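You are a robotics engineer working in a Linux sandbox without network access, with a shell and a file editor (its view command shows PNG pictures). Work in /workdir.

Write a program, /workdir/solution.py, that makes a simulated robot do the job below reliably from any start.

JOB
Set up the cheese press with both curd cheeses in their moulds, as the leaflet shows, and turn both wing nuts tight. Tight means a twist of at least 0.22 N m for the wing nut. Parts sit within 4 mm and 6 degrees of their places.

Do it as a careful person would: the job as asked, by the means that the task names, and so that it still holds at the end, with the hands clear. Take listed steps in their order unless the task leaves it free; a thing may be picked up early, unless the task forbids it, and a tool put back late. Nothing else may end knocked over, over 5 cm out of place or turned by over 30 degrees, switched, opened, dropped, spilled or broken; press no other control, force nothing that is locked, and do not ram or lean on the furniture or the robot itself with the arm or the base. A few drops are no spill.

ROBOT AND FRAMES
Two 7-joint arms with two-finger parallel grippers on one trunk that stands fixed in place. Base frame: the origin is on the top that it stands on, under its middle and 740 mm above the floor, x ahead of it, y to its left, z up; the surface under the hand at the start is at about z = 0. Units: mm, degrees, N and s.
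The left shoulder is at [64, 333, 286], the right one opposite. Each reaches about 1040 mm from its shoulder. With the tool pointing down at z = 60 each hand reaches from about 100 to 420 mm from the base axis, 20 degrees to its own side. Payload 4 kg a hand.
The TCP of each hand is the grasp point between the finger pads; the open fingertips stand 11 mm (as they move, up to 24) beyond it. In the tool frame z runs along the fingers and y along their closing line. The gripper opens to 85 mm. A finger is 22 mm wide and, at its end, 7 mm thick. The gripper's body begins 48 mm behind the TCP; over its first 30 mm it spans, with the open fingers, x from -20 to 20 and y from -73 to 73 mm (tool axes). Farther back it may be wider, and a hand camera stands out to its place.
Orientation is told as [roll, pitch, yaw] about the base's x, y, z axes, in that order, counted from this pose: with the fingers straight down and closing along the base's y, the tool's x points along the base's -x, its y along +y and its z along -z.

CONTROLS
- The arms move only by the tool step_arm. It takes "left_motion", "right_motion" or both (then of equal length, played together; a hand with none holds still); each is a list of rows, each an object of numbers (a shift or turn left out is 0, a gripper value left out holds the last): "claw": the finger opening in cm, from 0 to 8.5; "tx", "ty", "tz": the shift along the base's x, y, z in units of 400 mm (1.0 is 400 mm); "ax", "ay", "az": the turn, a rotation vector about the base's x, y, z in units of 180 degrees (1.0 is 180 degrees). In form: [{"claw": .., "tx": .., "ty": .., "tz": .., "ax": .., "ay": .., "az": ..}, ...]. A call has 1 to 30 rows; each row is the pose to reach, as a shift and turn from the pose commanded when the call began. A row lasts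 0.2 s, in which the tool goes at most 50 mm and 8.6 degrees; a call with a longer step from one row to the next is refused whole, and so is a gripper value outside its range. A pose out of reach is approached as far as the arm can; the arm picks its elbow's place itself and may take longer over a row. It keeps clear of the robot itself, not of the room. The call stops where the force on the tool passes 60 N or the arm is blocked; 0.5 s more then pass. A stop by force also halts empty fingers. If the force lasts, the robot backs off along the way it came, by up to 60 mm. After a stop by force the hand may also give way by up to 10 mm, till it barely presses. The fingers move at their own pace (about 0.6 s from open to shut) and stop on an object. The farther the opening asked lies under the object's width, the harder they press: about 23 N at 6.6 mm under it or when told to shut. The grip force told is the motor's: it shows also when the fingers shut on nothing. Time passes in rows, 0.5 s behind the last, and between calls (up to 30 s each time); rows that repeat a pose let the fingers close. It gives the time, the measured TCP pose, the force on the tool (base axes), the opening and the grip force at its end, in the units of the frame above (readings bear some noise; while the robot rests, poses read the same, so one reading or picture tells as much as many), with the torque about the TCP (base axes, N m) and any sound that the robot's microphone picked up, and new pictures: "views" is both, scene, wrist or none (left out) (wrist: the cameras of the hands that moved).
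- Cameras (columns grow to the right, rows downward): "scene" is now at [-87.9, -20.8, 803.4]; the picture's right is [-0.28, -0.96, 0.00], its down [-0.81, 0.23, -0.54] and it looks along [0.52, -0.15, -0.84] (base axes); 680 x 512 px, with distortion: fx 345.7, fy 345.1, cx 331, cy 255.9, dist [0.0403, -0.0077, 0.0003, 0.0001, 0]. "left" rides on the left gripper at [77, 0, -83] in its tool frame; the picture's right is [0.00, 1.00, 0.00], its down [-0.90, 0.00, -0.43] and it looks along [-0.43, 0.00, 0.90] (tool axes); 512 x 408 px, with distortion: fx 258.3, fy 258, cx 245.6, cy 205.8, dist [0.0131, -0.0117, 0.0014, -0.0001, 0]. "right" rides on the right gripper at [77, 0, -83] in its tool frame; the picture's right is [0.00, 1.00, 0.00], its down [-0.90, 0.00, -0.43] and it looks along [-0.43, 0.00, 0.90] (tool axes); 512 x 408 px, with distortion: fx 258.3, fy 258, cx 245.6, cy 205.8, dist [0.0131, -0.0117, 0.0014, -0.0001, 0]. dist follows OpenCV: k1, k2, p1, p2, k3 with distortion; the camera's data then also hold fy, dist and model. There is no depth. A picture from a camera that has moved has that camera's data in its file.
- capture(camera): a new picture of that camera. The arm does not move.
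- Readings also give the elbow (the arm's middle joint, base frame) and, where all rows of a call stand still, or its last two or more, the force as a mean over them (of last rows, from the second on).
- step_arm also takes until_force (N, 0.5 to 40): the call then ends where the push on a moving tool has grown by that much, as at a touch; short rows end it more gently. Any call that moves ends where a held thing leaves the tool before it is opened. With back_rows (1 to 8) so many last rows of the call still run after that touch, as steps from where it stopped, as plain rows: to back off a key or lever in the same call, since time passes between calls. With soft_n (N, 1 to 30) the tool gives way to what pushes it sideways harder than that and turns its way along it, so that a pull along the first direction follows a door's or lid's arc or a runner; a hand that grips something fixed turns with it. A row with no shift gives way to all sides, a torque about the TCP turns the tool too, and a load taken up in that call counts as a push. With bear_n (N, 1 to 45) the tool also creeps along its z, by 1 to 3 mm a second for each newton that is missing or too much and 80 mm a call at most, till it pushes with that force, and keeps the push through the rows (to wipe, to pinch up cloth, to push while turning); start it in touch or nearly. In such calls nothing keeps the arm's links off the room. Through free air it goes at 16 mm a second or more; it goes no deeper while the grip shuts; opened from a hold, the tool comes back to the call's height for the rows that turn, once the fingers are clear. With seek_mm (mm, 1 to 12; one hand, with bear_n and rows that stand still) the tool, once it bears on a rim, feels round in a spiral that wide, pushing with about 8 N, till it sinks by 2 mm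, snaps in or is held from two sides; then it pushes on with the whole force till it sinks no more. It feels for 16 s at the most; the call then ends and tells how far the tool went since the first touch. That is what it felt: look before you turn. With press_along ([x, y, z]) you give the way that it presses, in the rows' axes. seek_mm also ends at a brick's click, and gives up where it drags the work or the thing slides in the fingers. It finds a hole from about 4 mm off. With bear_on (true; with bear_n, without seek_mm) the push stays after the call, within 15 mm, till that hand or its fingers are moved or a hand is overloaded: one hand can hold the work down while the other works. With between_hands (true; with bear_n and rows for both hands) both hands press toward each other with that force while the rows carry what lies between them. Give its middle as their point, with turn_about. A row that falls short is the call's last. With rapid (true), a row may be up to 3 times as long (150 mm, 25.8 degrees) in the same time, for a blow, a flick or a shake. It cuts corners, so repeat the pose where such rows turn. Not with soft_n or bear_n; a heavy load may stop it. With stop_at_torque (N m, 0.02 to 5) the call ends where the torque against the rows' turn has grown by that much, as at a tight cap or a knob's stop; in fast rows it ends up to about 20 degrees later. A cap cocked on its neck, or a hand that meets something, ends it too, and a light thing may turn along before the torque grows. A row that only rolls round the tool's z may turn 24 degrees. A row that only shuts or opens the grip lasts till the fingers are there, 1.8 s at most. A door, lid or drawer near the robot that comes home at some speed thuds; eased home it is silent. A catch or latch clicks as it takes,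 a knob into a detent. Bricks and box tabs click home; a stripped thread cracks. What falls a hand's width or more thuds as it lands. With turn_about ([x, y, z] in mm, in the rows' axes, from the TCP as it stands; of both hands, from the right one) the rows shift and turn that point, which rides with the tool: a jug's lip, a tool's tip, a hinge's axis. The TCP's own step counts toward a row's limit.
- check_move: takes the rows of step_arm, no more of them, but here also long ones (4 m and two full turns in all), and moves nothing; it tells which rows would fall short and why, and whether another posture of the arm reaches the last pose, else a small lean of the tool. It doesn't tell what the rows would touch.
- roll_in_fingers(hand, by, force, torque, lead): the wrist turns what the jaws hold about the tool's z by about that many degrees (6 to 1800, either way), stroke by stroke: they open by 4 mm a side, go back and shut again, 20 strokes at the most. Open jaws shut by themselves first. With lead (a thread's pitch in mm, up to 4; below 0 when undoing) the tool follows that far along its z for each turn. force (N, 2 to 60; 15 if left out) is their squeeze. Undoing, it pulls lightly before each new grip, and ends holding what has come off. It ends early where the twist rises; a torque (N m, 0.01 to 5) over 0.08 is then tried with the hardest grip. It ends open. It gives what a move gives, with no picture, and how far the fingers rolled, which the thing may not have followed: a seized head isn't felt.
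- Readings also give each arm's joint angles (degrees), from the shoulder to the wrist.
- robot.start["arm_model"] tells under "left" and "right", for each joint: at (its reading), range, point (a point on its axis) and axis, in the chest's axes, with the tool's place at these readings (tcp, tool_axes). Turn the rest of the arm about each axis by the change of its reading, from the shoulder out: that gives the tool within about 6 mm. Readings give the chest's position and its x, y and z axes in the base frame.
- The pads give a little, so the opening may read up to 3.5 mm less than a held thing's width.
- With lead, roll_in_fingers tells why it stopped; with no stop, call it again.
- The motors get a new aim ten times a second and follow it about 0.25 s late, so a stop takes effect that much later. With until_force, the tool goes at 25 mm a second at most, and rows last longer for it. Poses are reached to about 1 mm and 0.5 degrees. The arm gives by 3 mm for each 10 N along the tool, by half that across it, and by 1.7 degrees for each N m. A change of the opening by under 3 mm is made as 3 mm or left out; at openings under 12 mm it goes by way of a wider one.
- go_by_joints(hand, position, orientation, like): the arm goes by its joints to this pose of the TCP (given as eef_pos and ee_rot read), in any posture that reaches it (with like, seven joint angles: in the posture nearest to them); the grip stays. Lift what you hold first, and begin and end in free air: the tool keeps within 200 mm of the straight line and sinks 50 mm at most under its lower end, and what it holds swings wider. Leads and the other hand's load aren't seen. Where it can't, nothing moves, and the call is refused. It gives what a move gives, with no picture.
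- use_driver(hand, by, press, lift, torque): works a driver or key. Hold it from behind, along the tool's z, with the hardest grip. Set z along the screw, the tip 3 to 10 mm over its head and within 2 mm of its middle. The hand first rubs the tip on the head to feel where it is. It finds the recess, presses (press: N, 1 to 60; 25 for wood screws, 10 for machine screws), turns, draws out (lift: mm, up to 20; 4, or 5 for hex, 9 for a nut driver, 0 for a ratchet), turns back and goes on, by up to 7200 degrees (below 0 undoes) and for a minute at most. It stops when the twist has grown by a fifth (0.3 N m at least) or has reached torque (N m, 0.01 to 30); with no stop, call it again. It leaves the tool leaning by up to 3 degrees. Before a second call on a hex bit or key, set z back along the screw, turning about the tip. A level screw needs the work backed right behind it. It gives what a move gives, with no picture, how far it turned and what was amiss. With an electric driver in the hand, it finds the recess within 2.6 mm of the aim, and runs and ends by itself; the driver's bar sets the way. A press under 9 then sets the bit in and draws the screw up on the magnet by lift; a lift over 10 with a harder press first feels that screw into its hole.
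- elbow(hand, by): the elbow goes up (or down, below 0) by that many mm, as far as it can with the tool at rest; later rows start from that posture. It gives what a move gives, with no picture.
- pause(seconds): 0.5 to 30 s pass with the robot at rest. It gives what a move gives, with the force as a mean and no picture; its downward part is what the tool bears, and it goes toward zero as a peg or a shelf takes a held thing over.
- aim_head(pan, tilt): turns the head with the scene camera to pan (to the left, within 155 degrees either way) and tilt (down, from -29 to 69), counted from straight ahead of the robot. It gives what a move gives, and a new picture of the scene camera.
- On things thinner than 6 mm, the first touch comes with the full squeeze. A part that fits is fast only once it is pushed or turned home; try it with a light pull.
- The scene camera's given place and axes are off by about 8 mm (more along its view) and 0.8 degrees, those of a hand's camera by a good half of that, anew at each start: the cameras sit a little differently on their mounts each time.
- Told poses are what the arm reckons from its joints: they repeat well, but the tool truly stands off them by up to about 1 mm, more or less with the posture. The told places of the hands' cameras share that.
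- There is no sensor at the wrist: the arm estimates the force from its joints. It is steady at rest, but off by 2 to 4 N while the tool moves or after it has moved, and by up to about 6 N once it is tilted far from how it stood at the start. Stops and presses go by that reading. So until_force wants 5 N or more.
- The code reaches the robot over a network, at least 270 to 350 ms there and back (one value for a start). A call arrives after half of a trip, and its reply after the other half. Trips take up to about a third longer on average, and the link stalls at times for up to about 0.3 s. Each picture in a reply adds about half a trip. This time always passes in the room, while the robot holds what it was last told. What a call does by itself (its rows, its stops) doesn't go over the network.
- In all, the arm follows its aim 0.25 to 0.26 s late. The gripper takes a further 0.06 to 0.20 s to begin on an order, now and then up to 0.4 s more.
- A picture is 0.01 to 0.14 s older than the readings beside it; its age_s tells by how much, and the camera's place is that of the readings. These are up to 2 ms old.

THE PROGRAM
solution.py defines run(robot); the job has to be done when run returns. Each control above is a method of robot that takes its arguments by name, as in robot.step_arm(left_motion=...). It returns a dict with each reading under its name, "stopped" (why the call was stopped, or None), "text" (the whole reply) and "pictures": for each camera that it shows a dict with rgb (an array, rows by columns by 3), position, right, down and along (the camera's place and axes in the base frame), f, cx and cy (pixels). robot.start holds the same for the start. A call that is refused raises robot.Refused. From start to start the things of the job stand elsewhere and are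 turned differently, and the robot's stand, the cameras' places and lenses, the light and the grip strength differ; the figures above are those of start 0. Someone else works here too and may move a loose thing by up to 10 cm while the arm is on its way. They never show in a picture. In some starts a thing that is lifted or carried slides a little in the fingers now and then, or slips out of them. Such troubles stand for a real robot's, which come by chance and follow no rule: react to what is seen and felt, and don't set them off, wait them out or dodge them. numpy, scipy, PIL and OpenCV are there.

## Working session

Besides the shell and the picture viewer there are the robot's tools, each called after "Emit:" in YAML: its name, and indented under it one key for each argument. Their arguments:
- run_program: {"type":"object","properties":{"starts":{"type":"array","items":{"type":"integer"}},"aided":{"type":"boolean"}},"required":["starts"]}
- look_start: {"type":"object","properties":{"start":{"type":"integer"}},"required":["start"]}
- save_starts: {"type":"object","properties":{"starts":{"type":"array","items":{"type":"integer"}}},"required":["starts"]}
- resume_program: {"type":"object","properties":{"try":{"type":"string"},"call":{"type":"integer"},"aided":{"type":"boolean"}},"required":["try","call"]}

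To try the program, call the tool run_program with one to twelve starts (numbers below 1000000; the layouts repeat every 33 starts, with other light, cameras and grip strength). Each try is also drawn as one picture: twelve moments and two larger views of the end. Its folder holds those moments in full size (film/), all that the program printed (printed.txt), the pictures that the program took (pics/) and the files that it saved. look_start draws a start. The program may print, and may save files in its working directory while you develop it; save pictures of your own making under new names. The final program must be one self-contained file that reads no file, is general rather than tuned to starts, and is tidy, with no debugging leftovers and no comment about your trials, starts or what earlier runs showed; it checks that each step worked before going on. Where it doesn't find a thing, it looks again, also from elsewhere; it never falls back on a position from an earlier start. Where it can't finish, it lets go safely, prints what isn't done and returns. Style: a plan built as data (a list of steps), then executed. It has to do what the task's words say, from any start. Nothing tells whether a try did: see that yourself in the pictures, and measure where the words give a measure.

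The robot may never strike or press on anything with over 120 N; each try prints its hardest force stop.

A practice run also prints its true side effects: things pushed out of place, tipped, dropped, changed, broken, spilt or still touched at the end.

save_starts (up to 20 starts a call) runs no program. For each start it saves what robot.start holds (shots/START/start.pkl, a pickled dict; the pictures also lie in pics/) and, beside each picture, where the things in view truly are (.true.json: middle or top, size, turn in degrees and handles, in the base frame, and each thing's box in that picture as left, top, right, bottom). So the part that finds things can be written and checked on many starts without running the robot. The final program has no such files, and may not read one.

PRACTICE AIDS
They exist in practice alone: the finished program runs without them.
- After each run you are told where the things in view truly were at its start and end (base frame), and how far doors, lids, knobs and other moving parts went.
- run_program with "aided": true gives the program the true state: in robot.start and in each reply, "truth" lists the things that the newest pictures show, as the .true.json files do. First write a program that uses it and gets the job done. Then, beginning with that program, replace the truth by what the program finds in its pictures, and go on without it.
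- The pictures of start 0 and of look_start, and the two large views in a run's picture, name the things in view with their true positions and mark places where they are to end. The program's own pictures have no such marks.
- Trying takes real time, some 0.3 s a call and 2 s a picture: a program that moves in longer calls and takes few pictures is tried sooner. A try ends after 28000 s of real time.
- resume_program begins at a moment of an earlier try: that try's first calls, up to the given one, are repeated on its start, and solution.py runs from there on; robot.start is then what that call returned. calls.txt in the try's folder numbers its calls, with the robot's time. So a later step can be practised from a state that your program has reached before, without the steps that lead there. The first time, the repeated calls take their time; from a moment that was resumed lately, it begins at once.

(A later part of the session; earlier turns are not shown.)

```bash
cd /workdir; cat src/g_job.py | head -420
```

```text
# ------------------------------------------------------------------ ways to take and set parts

PITCHES = (0, 15, 30, 45)
NUT_GRIP, NUT_OPENING = GRIPS["wing nut"][0], 60.0
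STROKE = (-15.0, 180.0)
TIGHT = 0.6     # N m as read: well over what is asked, since the reading is coarse


@dataclass
class Grasp:
    grip: Grip
    pose: np.ndarray    # of the tool, in the part's frame
    toll: float
    landing: np.ndarray = None  # the pose in which the part is set on the table, if not upright
    taken: np.ndarray = None    # the tool's pose as it was when the fingers shut
    slide: float = 0.0          # how far the part has slid down since
    troubles: int = 0           # how often something went wrong with it
    known: bool = True          # whether the part is upright in the fingers, and seen to be so


def grasps(kind):
    """The ways to hold a part, the best liked first; a pitched hand leans away from its camera."""
    options = []
    for grip, pitch in product(GRIPS[kind], PITCHES):
        lean = np.radians(pitch)
        tips = shift(5 - 11 * np.cos(lean) if pitch else 0, 0, grip.tips + 11 * np.sin(lean))
        pose = flat(*grip.spot) @ tips @ turn(y=pitch) @ DOWN @ shift(z=-tip_reach(grip.width))
        options.append(Grasp(grip, pose, grip.toll + pitch / 15))
    return sorted(options, key=lambda grasp: grasp.toll)


PAD_PLACES = list(product(range(-60, 61, 10), (0, -7, 7), (10, 7, 5, 3)))  # the hand's lean, a pad's shift aside and its depth
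VERTICALS = np.array([(turn(y=pitch) @ turn(x=roll) @ DOWN)[2, :3] for pitch in range(-60, 61, 10) for roll in (0, 35, -35, 48, -48)])


def landed(kind, grasp):
    """The grasp with the pose in which it sets a part down best: upright, so that it falls upright, or else lying."""
    tumble, held, hand = TUMBLES[kind], inverse(grasp.pose), hand_skin(round(grasp.grip.width))
    ups = np.vstack([held[:3, 2], -held[:3, 2], VERTICALS])
    foot = (carry(held, part_skin(kind, 5)) @ ups.T).min(0)
    hanging = np.maximum(foot - (hand @ ups.T - np.where(hand[:, 2:] < -15, 7, 1.5)).min(0), 0)
    cosines = np.clip(ups @ held[:3, 2], -1, 1)
    tilts = np.degrees(np.arccos(np.abs(cosines) if kind in EITHER_WAY_UP else cosines))
    tolls = np.min([np.where(np.abs(tilts - rest) < (25 if rest else tumble.tipping),
                             np.abs(tilts - rest) / 10 + (12 + rest / 15 if rest else 0), np.inf) for rest in tumble.lying], 0)
    tolls += (ups @ centre_of(Thing(kind, held)) - foot) / 6 + hanging / 2 + 3 * (1 + ups[:, 2]) + 3 * np.abs(ups[:, 1])
    tolls[(hanging > 4) | (ups[:, 2] > -0.48)] = np.inf
    best = tolls.argmin()
    spin = inverse(along(-ups[best] @ held[:3, :3], ups[best] @ held[:3, :3]))
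    return replace(grasp, toll=grasp.toll + tolls[best], landing=shift(z=hanging[best]) @ resting(kind, spin))


def pinches(part, space):
    """The ways to take a part that lies anyhow."""
    best, pads = {}, np.array([turn(y=lean) @ shift(aside, 0, depth) for lean, aside, depth in PAD_PLACES])
    for (width, asked, spot), sense, play in product(PINCHES[part.kind], SIDES, (13, 8)):
        frame, grip = part.pose @ spot, Grip(width, asked, 0, firm=False, play=play)
        across = sense * frame[:3, 1]
        if abs(across[2]) > 0.7:
            continue
        down = unit(across[2] * across - (0, 0, 1))
        frame[:3, :3] = np.transpose([np.cross(across, down), across, down])
        tools = frame @ pads @ shift(z=-tip_reach(width))
        lowest = (tools[:, 2, :3] @ hand_skin(round(width)).T).min(1) + tools[:, 2, 3]
        for (lean, aside, depth), tool, gap in zip(PAD_PLACES, tools, np.minimum(space.hand_gap(tools, width + play), lowest)):
            if gap > 1.6:
                toll = (3 * np.exp(-gap / 4) + abs(lean) / 40 + abs(aside) / 10 + ((10 - depth) / 3.5) ** 2 + 3 * abs(across[2])
                        + length(frame[:3, 3] - centre_of(part)) / 25 + 25 / play)
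                grasp = landed(part.kind, Grasp(grip, inverse(part.pose) @ tool, toll, known=False))
                way = (width, lean, *np.round(across, 2))
                best[way] = min(best.get(way, grasp), grasp, key=lambda grasp: grasp.toll)
    return [grasp for grasp in best.values() if grasp.toll < np.inf]


def turns_of(kind):
    return [turn(z=angle) for angle in (ANY_TURN if kind in ROUND else HALF_TURNS)]


def facing(kind, pose, wanted):
    """Of the turns in which a part at this pose looks the same, the one nearest to the wanted pose."""
    angle = yaw_of(inverse(pose) @ wanted)
    return pose @ turn(z=angle if kind in ROUND else 180 * round(angle / 180))


def way_down(tool):
    """The pose from which to look at a part, one just over it, and the grasp."""
    over = shift(z=25) @ tool
    return over @ shift(z=55 / tool[2, 2]), over, tool


@dataclass
class Transfer:
    """A way to take a part: to its seat, or first to a stop on the table."""
    cost: float
    part: Thing
    hand: str
    grasp: Grasp
    lane: Lane
    stop: np.ndarray = None


class Planner:
    """Chooses hands, grasps and ways."""

    def __init__(self, body, scene):
        self.body, self.scene, self.random = body, scene, np.random.default_rng(0)

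    @cached_property
    def rests(self):
        """For each arm a folded posture, turned outward as far as the wall allows."""
        rests = {}
        for hand, side in zip(HANDS, (1, -1)):
            arm = self.body.arms[hand]
            joints = arm.signs * [(side * swing, *FOLDS[0], 0) for swing in (85, 100, 70, 120, 140, 160, 50)]
            rests[hand] = joints[np.argmax(Space(arm, self.scene.walls, MAST).gap(joints, WIDE_OPEN))]
        return rests

    def space(self, hand, *without, rested=True):
        """The room of one arm, with the other arm at rest or as it stands."""
        idle = other(hand)
        return Space(self.body.arms[hand], solids_of(self.scene.things(*without)) + self.scene.walls,
                     MAST + self.body.solids(idle, self.rests[idle] if rested else None))

    def lanes(self, hand, ways, opening, *without, least=1.5):
        return self.space(hand, *without).lanes(np.array(ways), opening, self.body.joints(hand), least)

    def table_lanes(self, hand, part, pose, grasp):
        """Ways down to a part that lies, or is to lie, at a pose."""
        held = grasp.pose if grasp.landing is None else grasp.landing @ grasp.pose
        ways = [way_down(tool) for spin in turns_of(part.kind) for tool in [pose @ spin @ held] if tool[2, 2] < -0.45]
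        return self.lanes(hand, ways, grasp.grip.width + grasp.grip.play, part) if ways else []

    def seat_lanes(self, hand, kind, side, grasp):
        """Ways down to a seat: a pose over the posts, the one to look from, the entry and the lowest."""
        seat, ways = SEATS[kind], []
        back, aside, over = seat.look
        for angle, way in product(ANY_TURN if side else HALF_TURNS, SIDES if aside else (0,)):
            entry = self.scene.seat(kind, side) @ flat(0, 0, angle, seat.entry - seat.height)
            places = (shift(back, way * aside, POST_TOP + 12 - seat.entry), shift(back, way * aside, over), np.eye(4),
                      shift(z=2 - grasp.grip.tips if kind == "cheese" else seat.height - seat.entry))
            ways.append([entry @ place @ grasp.pose for place in places])
        return self.lanes(hand, ways, grasp.grip.width + 10) if grasp.grip.firm else []

    def nut_tool(self, side, yaw, tips):
        """The tool upright over a post, with its shut fingertips at a height."""
        place = self.scene.seat("wing nut", side)
        return flat(*place[:2, 3], yaw, tips + tip_reach(NUT_GRIP.width)) @ DOWN

    def nut_lanes(self, hand, side):
        """Ways through a whole stroke at a nut, from a pose over its beginning."""
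        ways = [[self.nut_tool(side, yaw, 200) @ turn(z=STROKE[0])]
                + [self.nut_tool(side, yaw, NUT_HOME + 4) @ turn(z=roll) for roll in np.linspace(*STROKE, 6)]
                for yaw in ANY_TURN]
        return self.lanes(hand, ways, NUT_OPENING, self.scene.press["wing nut", side])

    def transfer(self, part, pose, side, working):
        """The best way to take a part from a pose straight to its seat, or None."""
        options = []
        for grasp, hand in product(grasps(part.kind), HANDS):
            if grasp.grip.firm and all(option.cost > 2 + grasp.toll for option in options):
                picks = self.table_lanes(hand, part, pose, grasp)
                seats = picks and self.seat_lanes(hand, part.kind, side, grasp)
                if seats:
                    cost = picks[0].cost + seats[0].cost + grasp.toll + 0.4 * (hand != working)
                    options.append(Transfer(cost, part, hand, grasp, picks[0]))
        return min(options, key=lambda option: option.cost, default=None)

    def free_places(self, part, near):
        """Poses in the middle of the table with room round a part, the nearest to a point first."""
        middle = Area(self.scene.area.frame, (-450, 451), (-500, -90))
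        places = [flat(*point[:2], yaw) for point in middle.grid(50)
                  for yaw in ((0,) if part.kind in ROUND else (0, 45, 90, 135))]
        solids = solids_of(self.scene.things(part)) + MAST + [solid for arm in self.body.arms.values() for solid in arm.column]
        gaps = clearance(np.array([carry(place, part_skin(part.kind)) for place in places]), 0, solids, 60)
        order = np.argsort([length(place[:2, 3] - near[:2]) - 6 * gap for place, gap in zip(places, gaps)])
        return [places[index] for index in order if gaps[index] > 20]

    def relay(self, part, side):
        """A way to take a part to a free place from which it can go to its seat, or None."""
        picks = [Transfer(lanes[0].cost + grasp.toll, part, hand, grasp, lanes[0])
                 for grasp, hand in product(grasps(part.kind), HANDS)
                 for lanes in [self.table_lanes(hand, part, part.pose, grasp)] if lanes]
        picks, options = sorted(picks, key=lambda pick: pick.cost)[:4], []
        for place in self.free_places(part, self.scene.base.pose[:3, 3])[:60] if picks else ():
            for pick in picks:
                drops = self.table_lanes(pick.hand, part, place, pick.grasp)
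                if drops:
                    onward = self.transfer(part, place, side, pick.hand)
                    if onward:
                        options.append(replace(pick, cost=pick.cost + drops[0].cost + onward.cost, stop=place))
                    break
            if len(options) == 4:
                break
        return min(options, key=lambda option: option.cost, default=None)

    def rescue(self, part):
        """A way to take a fallen part to a free place and set it as upright as can be, or None; it varies after a miss."""
        spaces, options = {hand: self.space(hand) for hand in HANDS}, []
        places = self.free_places(part, centre_of(part))[:24]
        ways = pinches(part, Space(self.body.arms[HANDS[0]], solids_of(self.scene.things()) + [TABLE], []))
        for grasp in ways:
            grasp.toll += self.random.uniform(0, 30 * self.scene.doubt(part))
        for grasp in sorted(ways, key=lambda grasp: grasp.toll):
            for hand in HANDS if all(option.cost > 4 + grasp.toll for option in options) else ():
                picks = spaces[hand].lanes(np.array([way_down(part.pose @ grasp.pose)]),
                                           grasp.grip.width + grasp.grip.play, self.body.joints(hand))
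                for place in places if picks else ():
                    drops = self.table_lanes(hand, part, place, grasp)
                    if drops and drops[0].cost < 4:
                        options.append(Transfer(grasp.toll + picks[0].cost + drops[0].cost, part, hand, grasp, picks[0], place))
                        break
        return min(options, key=lambda option: option.cost, default=None)

    def close_up(self, hand, part, eyes):
        """The cost and lane of the best close view of a part that differs from those of these eyes.

        Of a lying part with unlike ends, it is to show an end.
        """
        centre, solids, options = centre_of(part), solids_of(self.scene.things(part)), []
        ways = [[shift(*centre) @ turn(z=yaw) @ turn(y=pitch) @ shift(z=distance) @ DOWN]
                for yaw, pitch, distance in product(range(0, 360, 30), (0, -25, 25), (100, 150, 220))]
        skin = part.skin[::len(part.skin) // 40 + 1]
        ends = part.pose[:3, 2] * (part.kind not in EITHER_WAY_UP and lean_of(part.pose) > 45)
        for lane in self.lanes(hand, ways, WIDE_OPEN, least=18):
            eye = (lane.tools[0] @ CAMERA)[:3, 3]
            hidden = np.mean(np.any([solid.hides(skin, eye) for solid in solids], 0))
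            parallax = min((length(unit(eye - centre) - unit(old - centre)) for old in eyes), default=1)
            options.append((lane.cost + length(eye - centre) / 40 + lean_of(lane.tools[0]) / 25 + 6 * hidden
                            + 12 * max(0, 0.65 - parallax) - 7 * abs(unit(eye - centre) @ ends), lane))
        return min(options, key=first, default=(np.inf, None))

    def vantage(self, hand, points, weights, height):
        """How much of the weighted points the best place for a hand's camera shows, and its lane."""
        tools = np.array([flat(*point[:2], yaw, height) @ DOWN for point in self.scene.area.grid(110)
                          for yaw in range(0, 360, 45)])
        tools = tools[self.body.arms[hand].solve(tools)[1] > 3]
        cameras = np.linalg.inv(tools @ CAMERA)
        x, y, depth = np.moveaxis(points @ cameras[:, :3, :3].transpose(0, 2, 1) + cameras[:, None, :3, 3], -1, 0)
        near = np.exp(-(np.hypot(np.hypot(x, y), depth) / (1.35 * height + 130)) ** 6)
        gains = ((np.abs(x) < 0.8 * depth) & (y > -0.65 * depth) & (y < 0.12 * depth)) * near @ weights
        best = np.argsort(-gains)[:40]
        options = [(gains[best[lane.index]] / (1 + lane.cost / 3), lane)
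                   for lane in self.lanes(hand, tools[best, None], WIDE_OPEN, least=20)]
        return max(options, key=first, default=(0, None))


# ------------------------------------------------------------------ the job

class Job:
    """The steps of the work; each raises Trouble where its check fails, and can then be tried again."""

    def __init__(self, robot):
        self.body, self.scene = Body(robot), Scene()
        self.planner = Planner(self.body, self.scene)
        self.hand, self.held, self.grasp = HANDS[0], None, None
        self.unseen, self.rounds = None, 0

    # -------------------------------------------------------------- going about

    def load(self):
        """Points on what the working hand holds, in its tool frame."""
        return carry(inverse(self.grasp.pose), part_skin(self.held.kind)) if self.held else None

    def travel(self, hand, joints):
        body = self.body
        route = self.planner.space(hand, rested=False).route(body.joints(hand), joints, body.opening(hand), self.load())
        if route is None:
            raise Trouble(f"the {hand} arm has no clear way")
        for posture in route:
            try:
                body.swing(hand, posture)
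            except body.robot.Refused as refusal:
                body.arms[hand].refused = np.vstack([body.arms[hand].refused, posture])
                raise Trouble(f"the {hand} arm may not go that way: {refusal}") from None

    def rest(self, hand):
        posture = np.r_[self.planner.rests[hand][:6], self.body.joints(hand)[6]]
        if np.abs(self.body.joints(hand) - posture).max() > 10:
            self.travel(hand, posture)

    def use(self, hand):
        """Make this the working hand."""
        self.rest(other(hand))
        self.hand = hand

    def rise(self, height):
        """Take the working hand up to a height, or as near to it as the arm has reach and room."""
        body, hand = self.body, self.hand
        poses = line(body.aim(hand), shift(z=max(0, height - body.aim(hand)[2, 3])) @ body.aim(hand), 10)
        space = Space(body.arms[hand], self.scene.walls, MAST + body.solids(other(hand)))
        while poses:
            track = body.arms[hand].follow(body.joints(hand), poses)
            if track is not None:
                gaps = np.minimum(space.hand_gap(np.array(poses), body.opening(hand), self.load()), space.arm_gap(track))
                if gaps.min() >= min(gaps[0], 4):
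                    body.glide(hand, poses[-1], step=15)
                    return
            poses.pop()

    # -------------------------------------------------------------- looking

    def look(self):
        """A picture by the working hand; what it holds is measured in it."""
        view = self.body.look(self.hand)
        if self.held:
            self.check_grip()
            self.held.pose = view.tool @ inverse(self.grasp.pose)
            if self.grasp.known and sight_held(view, self.held, self.grasp) < 0.2:
                self.grasp.known = False
                raise Trouble(f"the {self.held.kind} is not in the fingers as it should be")
            view.screens += self.held.solids
        return view

    def check_grip(self):
        if not self.grips():
            raise Trouble(f"the {self.held.kind} has left the fingers")

    def grips(self):
        """Whether the fingers are stopped by the part."""
        width = self.grasp.grip.width
        least = max(1.0, width - 4.5 if self.grasp.known else 0.6 * width)
        return least < self.body.opening(self.hand) < width + 3 and self.body.squeeze(self.hand) > 1.2

    def survey(self, view):
        self.scene.survey(view, self.held)
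        ground = self.scene.ground
        shown = view.shows(ground + (0, 0, 5), solids_of(self.scene.things()))
        doubt = np.where(shown, np.clip((length(ground - view.eye) / 600) ** 6, 0.03, 0.8), 0.6)
        self.unseen = self.unseen * np.where(view.frames(view.project(ground), 30), doubt, 1)

    def find_press(self):
        """Find the leaflet and the base with the head's camera, from elsewhere if need be."""
        body = self.body
        pan, tilt = body.readings["head pan, tilt"]
        if not self.scene.overlook(body.overview()):
            for hand in HANDS:
                pose, shoulder = body.aim(hand), body.arms[hand].shoulder
                inward = (shoulder - pose[:3, 3]) * (1 - 330 / length((shoulder - pose[:3, 3])[:2]))
                body.glide(hand, shift(z=380 - pose[2, 3]) @ pose, shift(*inward[:2], 380 - pose[2, 3]) @ pose)
            for aside in (0, 35, -35):
                body.call("aim_head", pan=pan + aside, tilt=tilt)
                if self.scene.overlook(body.overview()):
                    break
            else:
                raise Trouble("the leaflet and the base of the press are not to be seen")
        self.unseen = np.ones(len(self.scene.ground))

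    def calibrate(self, hand):
        """Find how a hand's camera truly sits, from views of the base all round."""
        body, scene, views, seen = self.body, self.scene, [], []
        self.use(hand)
        sense = -1 if body.joints(hand)[6] > 0 else 1
        for roll, distance, aside in ((-135, 290, 30), (-45, 350, -30), (45, 290, 30), (135, 350, -30)):
            middle = shift(*scene.base.pose[:2, 3], 60)
            axis = unit(np.cross((0, 0, 1), body.arms[hand].shoulder - middle[:3, 3]))
            for lean in PITCHES:
                ways = [[middle @ turn(*lean * axis) @ turn(z=yaw) @ shift(-20, aside, distance - 125) @ DOWN]
                        for yaw in range(0, 360, 10)]
                lanes = [lane for lane in self.planner.lanes(hand, ways, WIDE_OPEN, least=20)
                         if abs(lane.joints[6] - sense * roll) < 20]
                if lanes:
                    self.travel(hand, lanes[0].joints)
                    views.append(body.look(hand))
                    seen.append(self.base_in(views[-1], 22 if seen else 40))
                    break
        if len(views) < 3:
            raise Trouble(f"the {hand} hand cannot look at the base from all round")
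        alone, poses = zip(*seen)
        mount, base, together = find_mount(views, poses)
        trace("calibrated", hand, difference(np.eye(4), mount), together, list(alone))
        if np.min(np.divide(together, alone)) < 0.88:
            raise Trouble(f"the pictures of the {hand} hand do not agree")
        body.mounts[hand], scene.base.pose = mount, base
        for view in views:
            self.survey(view)

    def base_in(self, view, reach):
        """How well and at what pose a camera that may sit a little off shows the bare base."""
        scene, options = self.scene, []
        for depth in (0, -9, 9, -18, 18):
            _, pose = fit(view, "base", [shift(*depth * view.pose[:3, 2]) @ scene.base.pose], scene.loose, reach)
            pose = refine(view, [Thing("base", pose)], scene.loose, (5, 5, 10, 1, 1, 1), reaches=(8, 6, 4, 3, 2)) @ pose
            options.append((Outline(view, Thing("base", pose), scene.loose).match(pose), pose))
        match, pose = max(options, key=first)
        if match < 0.5:
            self.seek_press()
            raise Trouble("the base is not where it was")
        scene.base.pose = flat(*pose[:2, 3], yaw_of(pose))
        return match, pose

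    def look_at(self, points, weights, height):
        """Look at as much as can be of the weighted points; gives the picture and how much that is."""
        options = [(gain * (1 if hand == self.hand else 0.4), hand, lane) for hand in HANDS
                   for gain, lane in [self.planner.vantage(hand, points, weights, height)] if lane]
        gain, hand, lane = max(options, key=first)
        trace("look at", hand, gain, weights.sum(), self.scene.missing(self.held))
        self.use(hand)
        self.travel(hand, lane.joints)
        return self.look(), gain

    def measure_leaflet(self):
        """The arms have to pass close by the leaflet, so it is measured better than the head's camera can."""
        leaflet = self.scene.loose_ones("leaflet")[0]
        rim = carry(leaflet.pose, EDGES["leaflet"][0][:, 0])
        for height in (300, 380):
            view, _ = self.look_at(rim, np.exp(-rim[:, 2] / 100), height)
            found = self.scene.sight(view, leaflet, 45)
            self.scene.set_leaflet(leaflet)
            self.survey(view)
            if found:
                return

    def attend(self, point):
        self.unseen = 0.02 + 4 * np.exp(-(length(self.scene.ground[:, :2] - point[:2]) / 130) ** 2)

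    def look_round(self, heights):
        """Look at what has been seen least; once all is seen, begin again from another height."""
        if self.unseen.sum() < 8:
```

```bash
cd /workdir; sed -n 420,800p src/g_job.py; cat src/h_plan.py
```

```text
        if self.unseen.sum() < 8:
            self.unseen, self.rounds = np.ones_like(self.unseen), self.rounds + 1
        view, gain = self.look_at(self.scene.ground, self.unseen, heights[self.rounds % len(heights)])
        self.survey(view)
        if gain < 2:
            self.unseen[:] = 0
        return view

    def explore(self, enough, looks):
        for _ in range(looks):
            if enough():
                return
            self.look_round((290, 220))

    def count_parts(self):
        self.explore(lambda: set(self.scene.missing()) <= {"board"}, 8)

    def seek(self, kind):
        """Look for a part, first round where one was lost; one that doesn't show standing upright is astray."""
        scene, near = self.scene, self.scene.lost.pop(kind, None)
        if near is not None:
            self.attend(near)
        self.explore(lambda: any(part.sure for part in scene.loose_ones(kind)), 3)
        self.explore(lambda: scene.loose_ones(kind), 7)
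        if not scene.loose_ones(kind):
            scene.mislay(kind, scene.base.pose if near is None else shift(*near))

    def inspect(self, guess):
        """Look from two sides where the stray part may lie; tells whether it is there."""
        scene, views, last = self.scene, [], self.scene.stray
        scene.stray = guess
        try:
            for _ in range(2):
                options = [(cost + 2.5 * (hand != self.hand), hand, lane) for hand in HANDS
                           for cost, lane in [self.planner.close_up(hand, guess, [view.eye for view in views])]]
                _, hand, lane = min(options, key=first)
                if lane is None:
                    return False
                self.use(hand)
                self.travel(hand, lane.joints)
                views.append(self.look())
            return scene.measure_stray(views)
        finally:
            if scene.stray is guess:
                scene.stray = last

    def find_stray(self):
        """Find the stray part: in a seat that it was over, or from afar and then from close by."""
        scene, kind, near = self.scene, self.scene.stray.kind, self.scene.stray.pose
        if any(self.inspect(Thing(kind, seat, 0)) for seat in scene.free_seats(kind).values() if apart(seat, near) < 25):
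            return
        self.attend(near[:3, 3])
        for _ in range(8):
            if any(self.inspect(guess) for guess in scene.guess_stray(self.look_round((230, 200)))):
                return
        scene.stray, scene.lost[kind] = None, near[:3, 3]
        raise Trouble(f"no {kind} is to be found")

    def recover(self):
        """After trouble: go up, and set down a part that is not held as it should be."""
        body, hand = self.body, self.hand
        if self.held and not self.grips():
            self.scene.mislay(self.held.kind, body.pose(hand) @ inverse(self.grasp.pose))
            self.held = None
        if not self.held:
            self.rise(body.aim(hand)[2, 3] + 40)
            body.set_fingers(hand, WIDE_OPEN)
        self.rise(230)
        if self.held:
            self.grasp.troubles += 1
            if self.grasp.troubles > 1 or not self.grasp.known:
                self.set_down(self.planner.free_places(self.held, body.pose(hand)[:3, 3]))

    # -------------------------------------------------------------- picking and setting down

    def lower(self, *targets, step, seat, force=7):
        """Go down under guard till the hand is at the height of `seat` or blocked; tells how far above it ends."""
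        body, hand = self.body, self.hand
        for _ in range(5):
            before = body.aim(hand)[2, 3]
            legs = [(target, stride) for target, stride in zip(targets, step) if target[2, 3] < before - 0.1]
            stopped = legs and body.glide(hand, *map(first, legs), step=[stride for _, stride in legs], until_force=force)
            above = body.pose(hand)[2, 3] - seat[2, 3]
            trace("  lower", stopped and stopped[:60], above, body.force(hand))
            if self.held:
                self.check_grip()
            if not stopped or above < 2 or before - body.aim(hand)[2, 3] < 1:
                break
        return above

    def pick(self, plan):
        body, scene, hand, part, grasp = self.body, self.scene, plan.hand, plan.part, plan.grasp
        wanted, opening = plan.lane.tools[-1] @ inverse(grasp.pose), grasp.grip.width + grasp.grip.play

        def way():
            part.pose = facing(part.kind, part.pose, wanted)
            tools = way_down(part.pose @ grasp.pose)
            if not self.planner.lanes(hand, [tools], opening, part, least=0.5):
                raise Trouble(f"the {part.kind} has to be taken another way")
            return tools

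        self.use(hand)
        self.travel(hand, plan.lane.joints)
        view = self.look()
        if not scene.sight(view, part, 12):
            scene.lose(part)
        self.survey(view)
        if part not in scene.loose:
            raise Trouble(f"the {part.kind} is not where it was")
        body.glide(hand, way()[1], step=15, opening=opening)
        if not scene.sight(self.look(), part, 3):
            scene.lose(part)
            raise Trouble(f"the {part.kind} is not where it was")
        way()
        scene.loose.remove(part)
        self.take(part, grasp)
        self.look()

    def take(self, part, grasp):
        """From just over a part: go down beside it, grip it and lift it."""
        body, hand, grip = self.body, self.hand, grasp.grip
        top, over, goal = way_down(part.pose @ grasp.pose)
        self.scene.mislay(part.kind, part.pose)
        self.grasp = replace(grasp, taken=grasp.pose)
        beside = self.lower(shift(z=20) @ goal, goal, step=(4, 4), seat=goal, force=8) < 3
        if beside:
            body.set_fingers(hand, grip.asked)
            trace("  closed", body.opening(hand), body.squeeze(hand))
        if not (beside and self.grips()):
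            self.scene.refuted.append(part)
            body.set_fingers(hand, grip.width + grip.play)
            raise Trouble(f"the fingers missed the {part.kind}")
        self.held, self.scene.stray, part.sure = part, None, True
        body.glide(hand, over, top, step=(8, 20))

    def let_go(self):
        part, self.held = self.held, None
        self.body.set_fingers(self.hand, self.grasp.grip.width + 10)
        return part

    def set_down(self, places):
        """Set what the hand holds on the table, at the first of these places that it can reach."""
        body, hand, part = self.body, self.hand, self.held
        lane = next((lanes[0] for place in places for lanes in [self.planner.table_lanes(hand, part, place, self.grasp)]
                     if lanes), None)
        if lane is None:
            raise Trouble(f"there is no place for the {part.kind}")
        place = lane.tools[-1] @ inverse(self.grasp.pose)
        self.travel(hand, lane.joints)
        self.survey(self.look())
        if clearance(Thing(part.kind, place).skin[None], 0, solids_of(self.scene.things()))[0] < 10:
            raise Trouble(f"the place for the {part.kind} is taken")
        top, over, goal = way_down(place @ self.grasp.pose)
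        body.glide(hand, over, step=15)
        self.lower(shift(z=4) @ goal, shift(z=-2) @ goal, step=(4, 1.2), seat=goal, force=6)
        self.let_go()
        if self.grasp.known:
            self.scene.loose.append(Thing(part.kind, place))
        else:
            self.scene.mislay(part.kind, place)
        body.glide(hand, goal @ shift(z=-30), top, step=(8, 20))

    def retrieve(self):
        """Find the stray part, and stand it on the table unless it lies well as it is."""
        scene = self.scene
        self.find_stray()
        part, side = scene.stray, scene.adopt_stray()
        if side is not None and not scene.sight_seated(self.look(), scene.press[part.kind, side]):
            scene.refuted.append(part)
            scene.unseat(part.kind, side)
        elif scene.stray:
            plan = self.planner.rescue(part)
            if plan is None:
                raise Trouble(f"no hand can take the {part.kind} as it lies")
            trace("RESCUE", part.kind, plan.hand, plan.cost, plan.grasp.grip.width, lean_of(plan.lane.tools[-1]), lean_of(plan.grasp.landing), plan.stop[:2, 3])
            self.use(plan.hand)
            self.travel(plan.hand, plan.lane.joints)
            self.body.glide(plan.hand, plan.lane.tools[1], step=15, opening=plan.grasp.grip.width + plan.grasp.grip.play)
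            self.take(part, plan.grasp)
            self.set_down([plan.stop])

    def fetch(self, kind, side):
        """Take up a part so that it can go to its seat, by way of a stop if no one grasp does for both."""
        if not self.scene.stray:
            self.seek(kind)
        if self.scene.stray:
            self.retrieve()
            return
        parts, planner = self.scene.loose_ones(kind), self.planner
        plans = [plan for part in parts for plan in [planner.transfer(part, part.pose, side, self.hand)] if plan]
        plans = plans or [plan for part in parts for plan in [planner.relay(part, side)] if plan]
        if not plans:
            for part in parts:
                self.scene.lose(part)
            raise Trouble(f"no hand can take the {kind} to the press")
        plan = min(plans, key=lambda plan: plan.cost)
        trace("FETCH", kind, side, plan.hand, plan.cost, plan.part.pose[:3, 3], lean_of(plan.grasp.pose), plan.grasp.grip.spot, plan.stop is not None)
        self.pick(plan)
        if plan.stop is not None:
            self.set_down([plan.stop])

    # -------------------------------------------------------------- building the press

    def seek_press(self):
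        self.rise(330)
        self.scene.seek_press(self.look())

    def sight_press(self, host=None):
        view = self.look()
        if not self.scene.sight_press(view, host):
            self.seek_press()
            raise Trouble("the press is not where it was")
        return view

    def put(self, kind, side):
        """Set a part into its seat."""
        body, scene, seat = self.body, self.scene, SEATS[kind]
        for _ in range(6):
            if not self.held and (kind, side) not in scene.press:
                self.fetch(kind, side)
        if (kind, side) in scene.press:
            return
        hand, lanes = self.hand, self.held and self.planner.seat_lanes(self.hand, kind, side, self.grasp)
        if not lanes:
            raise Trouble(f"the {kind} cannot be brought to its seat")
        top, look, entry, _ = lanes[0].tools
        spin = turn(z=yaw_of(inverse(scene.seat(kind, side)) @ entry @ inverse(self.grasp.pose)))

        def tool(height):
            return shift(z=height - seat.height) @ scene.seat(kind, side) @ spin @ self.grasp.pose

        self.travel(hand, lanes[0].joints)
        if seat.entry < POST_TOP:
            self.sight_press()
            body.glide(hand, tool(seat.entry + seat.look[2]), step=12)
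        self.sight_press(scene.host(kind, side))
        for _ in range(3):
            planned = tool(seat.entry + 8)
            body.glide(hand, planned, step=10)
            self.sight_press()
            if np.abs(difference(planned, tool(seat.entry + 8))).max() < 1.5:
                break
        if kind == "cheese":
            goal = tool(seat.entry + 2 - self.grasp.grip.tips)
            above = self.lower(tool(seat.entry + 4), goal, step=(2, 1.5), seat=goal)
        else:
            heights = (seat.entry + 4, seat.entry - 5, seat.height + 4, seat.height - (1.5 if kind == "follower" else 3))
            above = self.lower(*map(tool, heights), step=(2, 1.2, 5, 1.2), seat=tool(seat.height))
            if above > 3:
                body.play(hand, [body.aim(hand)] * 2, bear_n=7, seek_mm=3, press_along=[0, 0, -1])
                above = body.pose(hand)[2, 3] - tool(seat.height)[2, 3]
                trace("  felt", above, difference(tool(seat.height), body.pose(hand)), body.readings["text"][:400])
        if above > 3:
            body.glide(hand, tool(seat.entry + 10), step=6)
            self.grasp.known = False
            self.seek_press()
            raise Trouble(f"the {kind} jams {above:.0f} mm over its seat")
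        part = scene.press[kind, side] = self.let_go()
        part.pose = scene.seat(kind, side) @ spin
        body.glide(hand, tool(seat.entry + 10), look, step=(10, 25))
        body.set_fingers(hand, WIDE_OPEN)
        seated = scene.sight_seated(self.look(), part)
        body.glide(hand, top, step=25)
        if not seated and not scene.sight_seated(self.look(), part):
            scene.unseat(kind, side)
            raise Trouble(f"the {kind} is not in its seat")

    # -------------------------------------------------------------- the wing nuts

    def sight_nut(self, side):
        """Measure how a wing nut is turned and how far down its post it is."""
        view, nut = self.sight_press(), self.scene.press["wing nut", side]
        place, others = self.scene.seat("wing nut", side), self.scene.things(nut)
        poses = np.array([flat(*place[:2, 3], yaw, height) for yaw in range(0, 180, 3)
                          for height in np.arange(NUT_HOME - 3, NUT_HOME + 11, 0.7)]).reshape(12, -1, 4, 4)
        matches = np.array([Outline(view, Thing("wing nut", group[len(group) // 2]), others).match(group) for group in poses])
        pose = poses.reshape(-1, 4, 4)[matches.argmax()]
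        pose = refine(view, [Thing("wing nut", pose)], others, (0.2, 0.5, 2, 0.01, 0.01, 3), flat(*pose[:2, 3], yaw_of(view.tool), pose[2, 3])) @ pose
        match = Outline(view, Thing("wing nut", pose), others).match(pose)
        trace("  nut", side, match, pose[:3, 3] - place[:3, 3], pose[2, 3], yaw_of(pose))
        if match < 0.25:
            raise Trouble("the wing nut is not on its post")
        nut.pose = pose
        return nut

    def screw(self, side, tight):
        """Turn a wing nut down its post by half turns: till it is just over the bar, or till it is tight."""
        body, planner = self.body, self.planner
        options = [(lanes[0].cost + 0.6 * (hand != self.hand), hand, lanes[0]) for hand in HANDS
                   for lanes in [planner.nut_lanes(hand, side)] if lanes]
        if not options:
            raise Trouble("no hand can turn the wing nut")
        _, hand, lane = min(options, key=first)
        yaw = yaw_of(lane.tools[-1] @ turn(z=-STROKE[1]) @ DOWN)
        self.use(hand)
        self.travel(hand, lane.joints)
        nut = self.sight_nut(side)
        trace("SCREW", side, hand, lane.cost, lane.joints)
        roll, height = (yaw - yaw_of(nut.pose) - STROKE[0]) % 180 + STROKE[0], nut.pose[2, 3]
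        body.glide(hand, planner.nut_tool(side, yaw, 200) @ turn(z=roll), opening=NUT_OPENING)
        idle, is_tight = [], False
        while not is_tight and height > NUT_HOME + (-4 if tight else 1.0):
            home = planner.nut_tool(side, yaw, max(NUT_HOME + 4, height + 2.5))
            if idle:
                roll = STROKE[0]
                rolls = np.r_[STROKE[1], np.linspace(STROKE[1], roll, 16), roll, roll]
                body.play(hand, [home @ turn(z=angle) for angle in rolls], [NUT_OPENING] * 18 + [0])
            else:
                body.glide(hand, home @ turn(z=roll), step=8)
                body.set_fingers(hand, 0)
            if abs(body.opening(hand) - NUT_GRIP.width) > 3.5:
                body.set_fingers(hand, NUT_OPENING)
                raise Trouble("the fingers missed the wing nut")
            is_tight = self.turn_nut(home, roll, np.median(idle or [0]), pressed=len(idle) < 2 and height > NUT_HOME + 4)
            idle.append(body.twist(hand))
            height -= THREAD_PITCH * (STROKE[1] - max(roll, 0)) / 360
        if is_tight:
            body.glide(hand, body.aim(hand) @ turn(z=-15))
        body.set_fingers(hand, NUT_OPENING)
        body.glide(hand, shift(z=200 + tip_reach(NUT_GRIP.width) - body.aim(hand)[2, 3]) @ body.aim(hand), step=15)
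        if self.sight_nut(side).pose[2, 3] > NUT_HOME + 3:
            raise Trouble("the wing nut has not come down to the bar")
        if tight and not is_tight:
            raise Trouble("the wing nut is not tight yet")

    def turn_nut(self, home, roll, idle, pressed):
        """One stroke, in small steps once the twist rises; tells whether the nut is tight."""
        body, hand, careful = self.body, self.hand, 0
        while roll < STROKE[1] - 1:
            goal = roll + 3 if careful else STROKE[1]
            rolls = np.linspace(roll, goal, int((goal - roll) / 9) + 2)[1:]
            options = {"bear_n": 5} if pressed and not careful else {}
            stopped = body.play(hand, [home @ turn(z=angle) for angle in rolls], stop_at_torque=0.55, **options)
            roll = goal + (yaw_of(inverse(home @ turn(z=goal)) @ body.aim(hand)) - 10) % -360 + 10 if stopped else goal
            twist = body.twist(hand) - max(idle, 0)
            trace("  turn", stopped and stopped[:60], roll, body.twist(hand), body.opening(hand), body.pose(hand)[2, 3], body.force(hand), body.joints(hand)[[2, 6]])
            if twist > TIGHT:
                return True
            careful = 10 if stopped else max(careful - 1, 0)
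        return False

    def stand_clear(self):
        """Leave whatever is held on the table, and take both hands away."""
        if self.held:
            self.set_down(self.planner.free_places(self.held, self.body.pose(self.hand)[:3, 3]))
        self.rest(self.hand)
        self.rest(other(self.hand))


# ------------------------------------------------------------------ the plan

@dataclass(frozen=True)
class Step:
    text: str
    action: object
    arguments: tuple = ()


LEAFLET_ORDER = ("tray", "mould", "cheese", "follower", "wooden bar", "spring", "red bar", "wing nut")
ATTEMPTS, ATTEMPTS_ALIKE = 14, 4


def make_plan():
    names = {-1: "first ", 0: "", 1: "second "}
    plan = [Step("find the press", Job.find_press)]
    plan += [Step(f"measure the camera of the {hand} hand", Job.calibrate, (hand,)) for hand in HANDS]
    plan += [Step("measure the leaflet", Job.measure_leaflet), Step("look for the parts", Job.count_parts)]
    plan += [Step(f"set the {names[side]}{kind} in its place", Job.put, (kind, side))
             for kind in LEAFLET_ORDER for side in sides_of(kind)]
    plan += [Step("turn the first wing nut down to the bar", Job.screw, (-1, False)),
             Step("turn the second wing nut tight", Job.screw, (1, True)),
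             Step("turn the first wing nut tight", Job.screw, (-1, True)),
             Step("try the second wing nut again", Job.screw, (1, True))]
    return plan


def carry_out(job, step):
    """Try a step, getting clear after each trouble; tells whether it was done."""
    troubles = []
    while len(troubles) < ATTEMPTS and max(map(troubles.count, troubles), default=0) < ATTEMPTS_ALIKE:
        try:
            if troubles:
                job.recover()
            step.action(job, *step.arguments)
            return True
        except (Trouble, job.body.robot.Refused) as trouble:
            troubles.append(str(trouble))
            print(f"{step.text}: {trouble}")
            trace("TROUBLE", step.text, trouble)
    return False


def run(robot):
    job, plan = Job(robot), make_plan()
    while plan and carry_out(job, plan[0]):
        plan.pop(0)
    if job.scene.press:
        carry_out(job, Step("stand clear", Job.stand_clear))
    print("Not done: " + "; ".join(step.text for step in plan) if plan else "The press is set up and both wing nuts are tight.")
```

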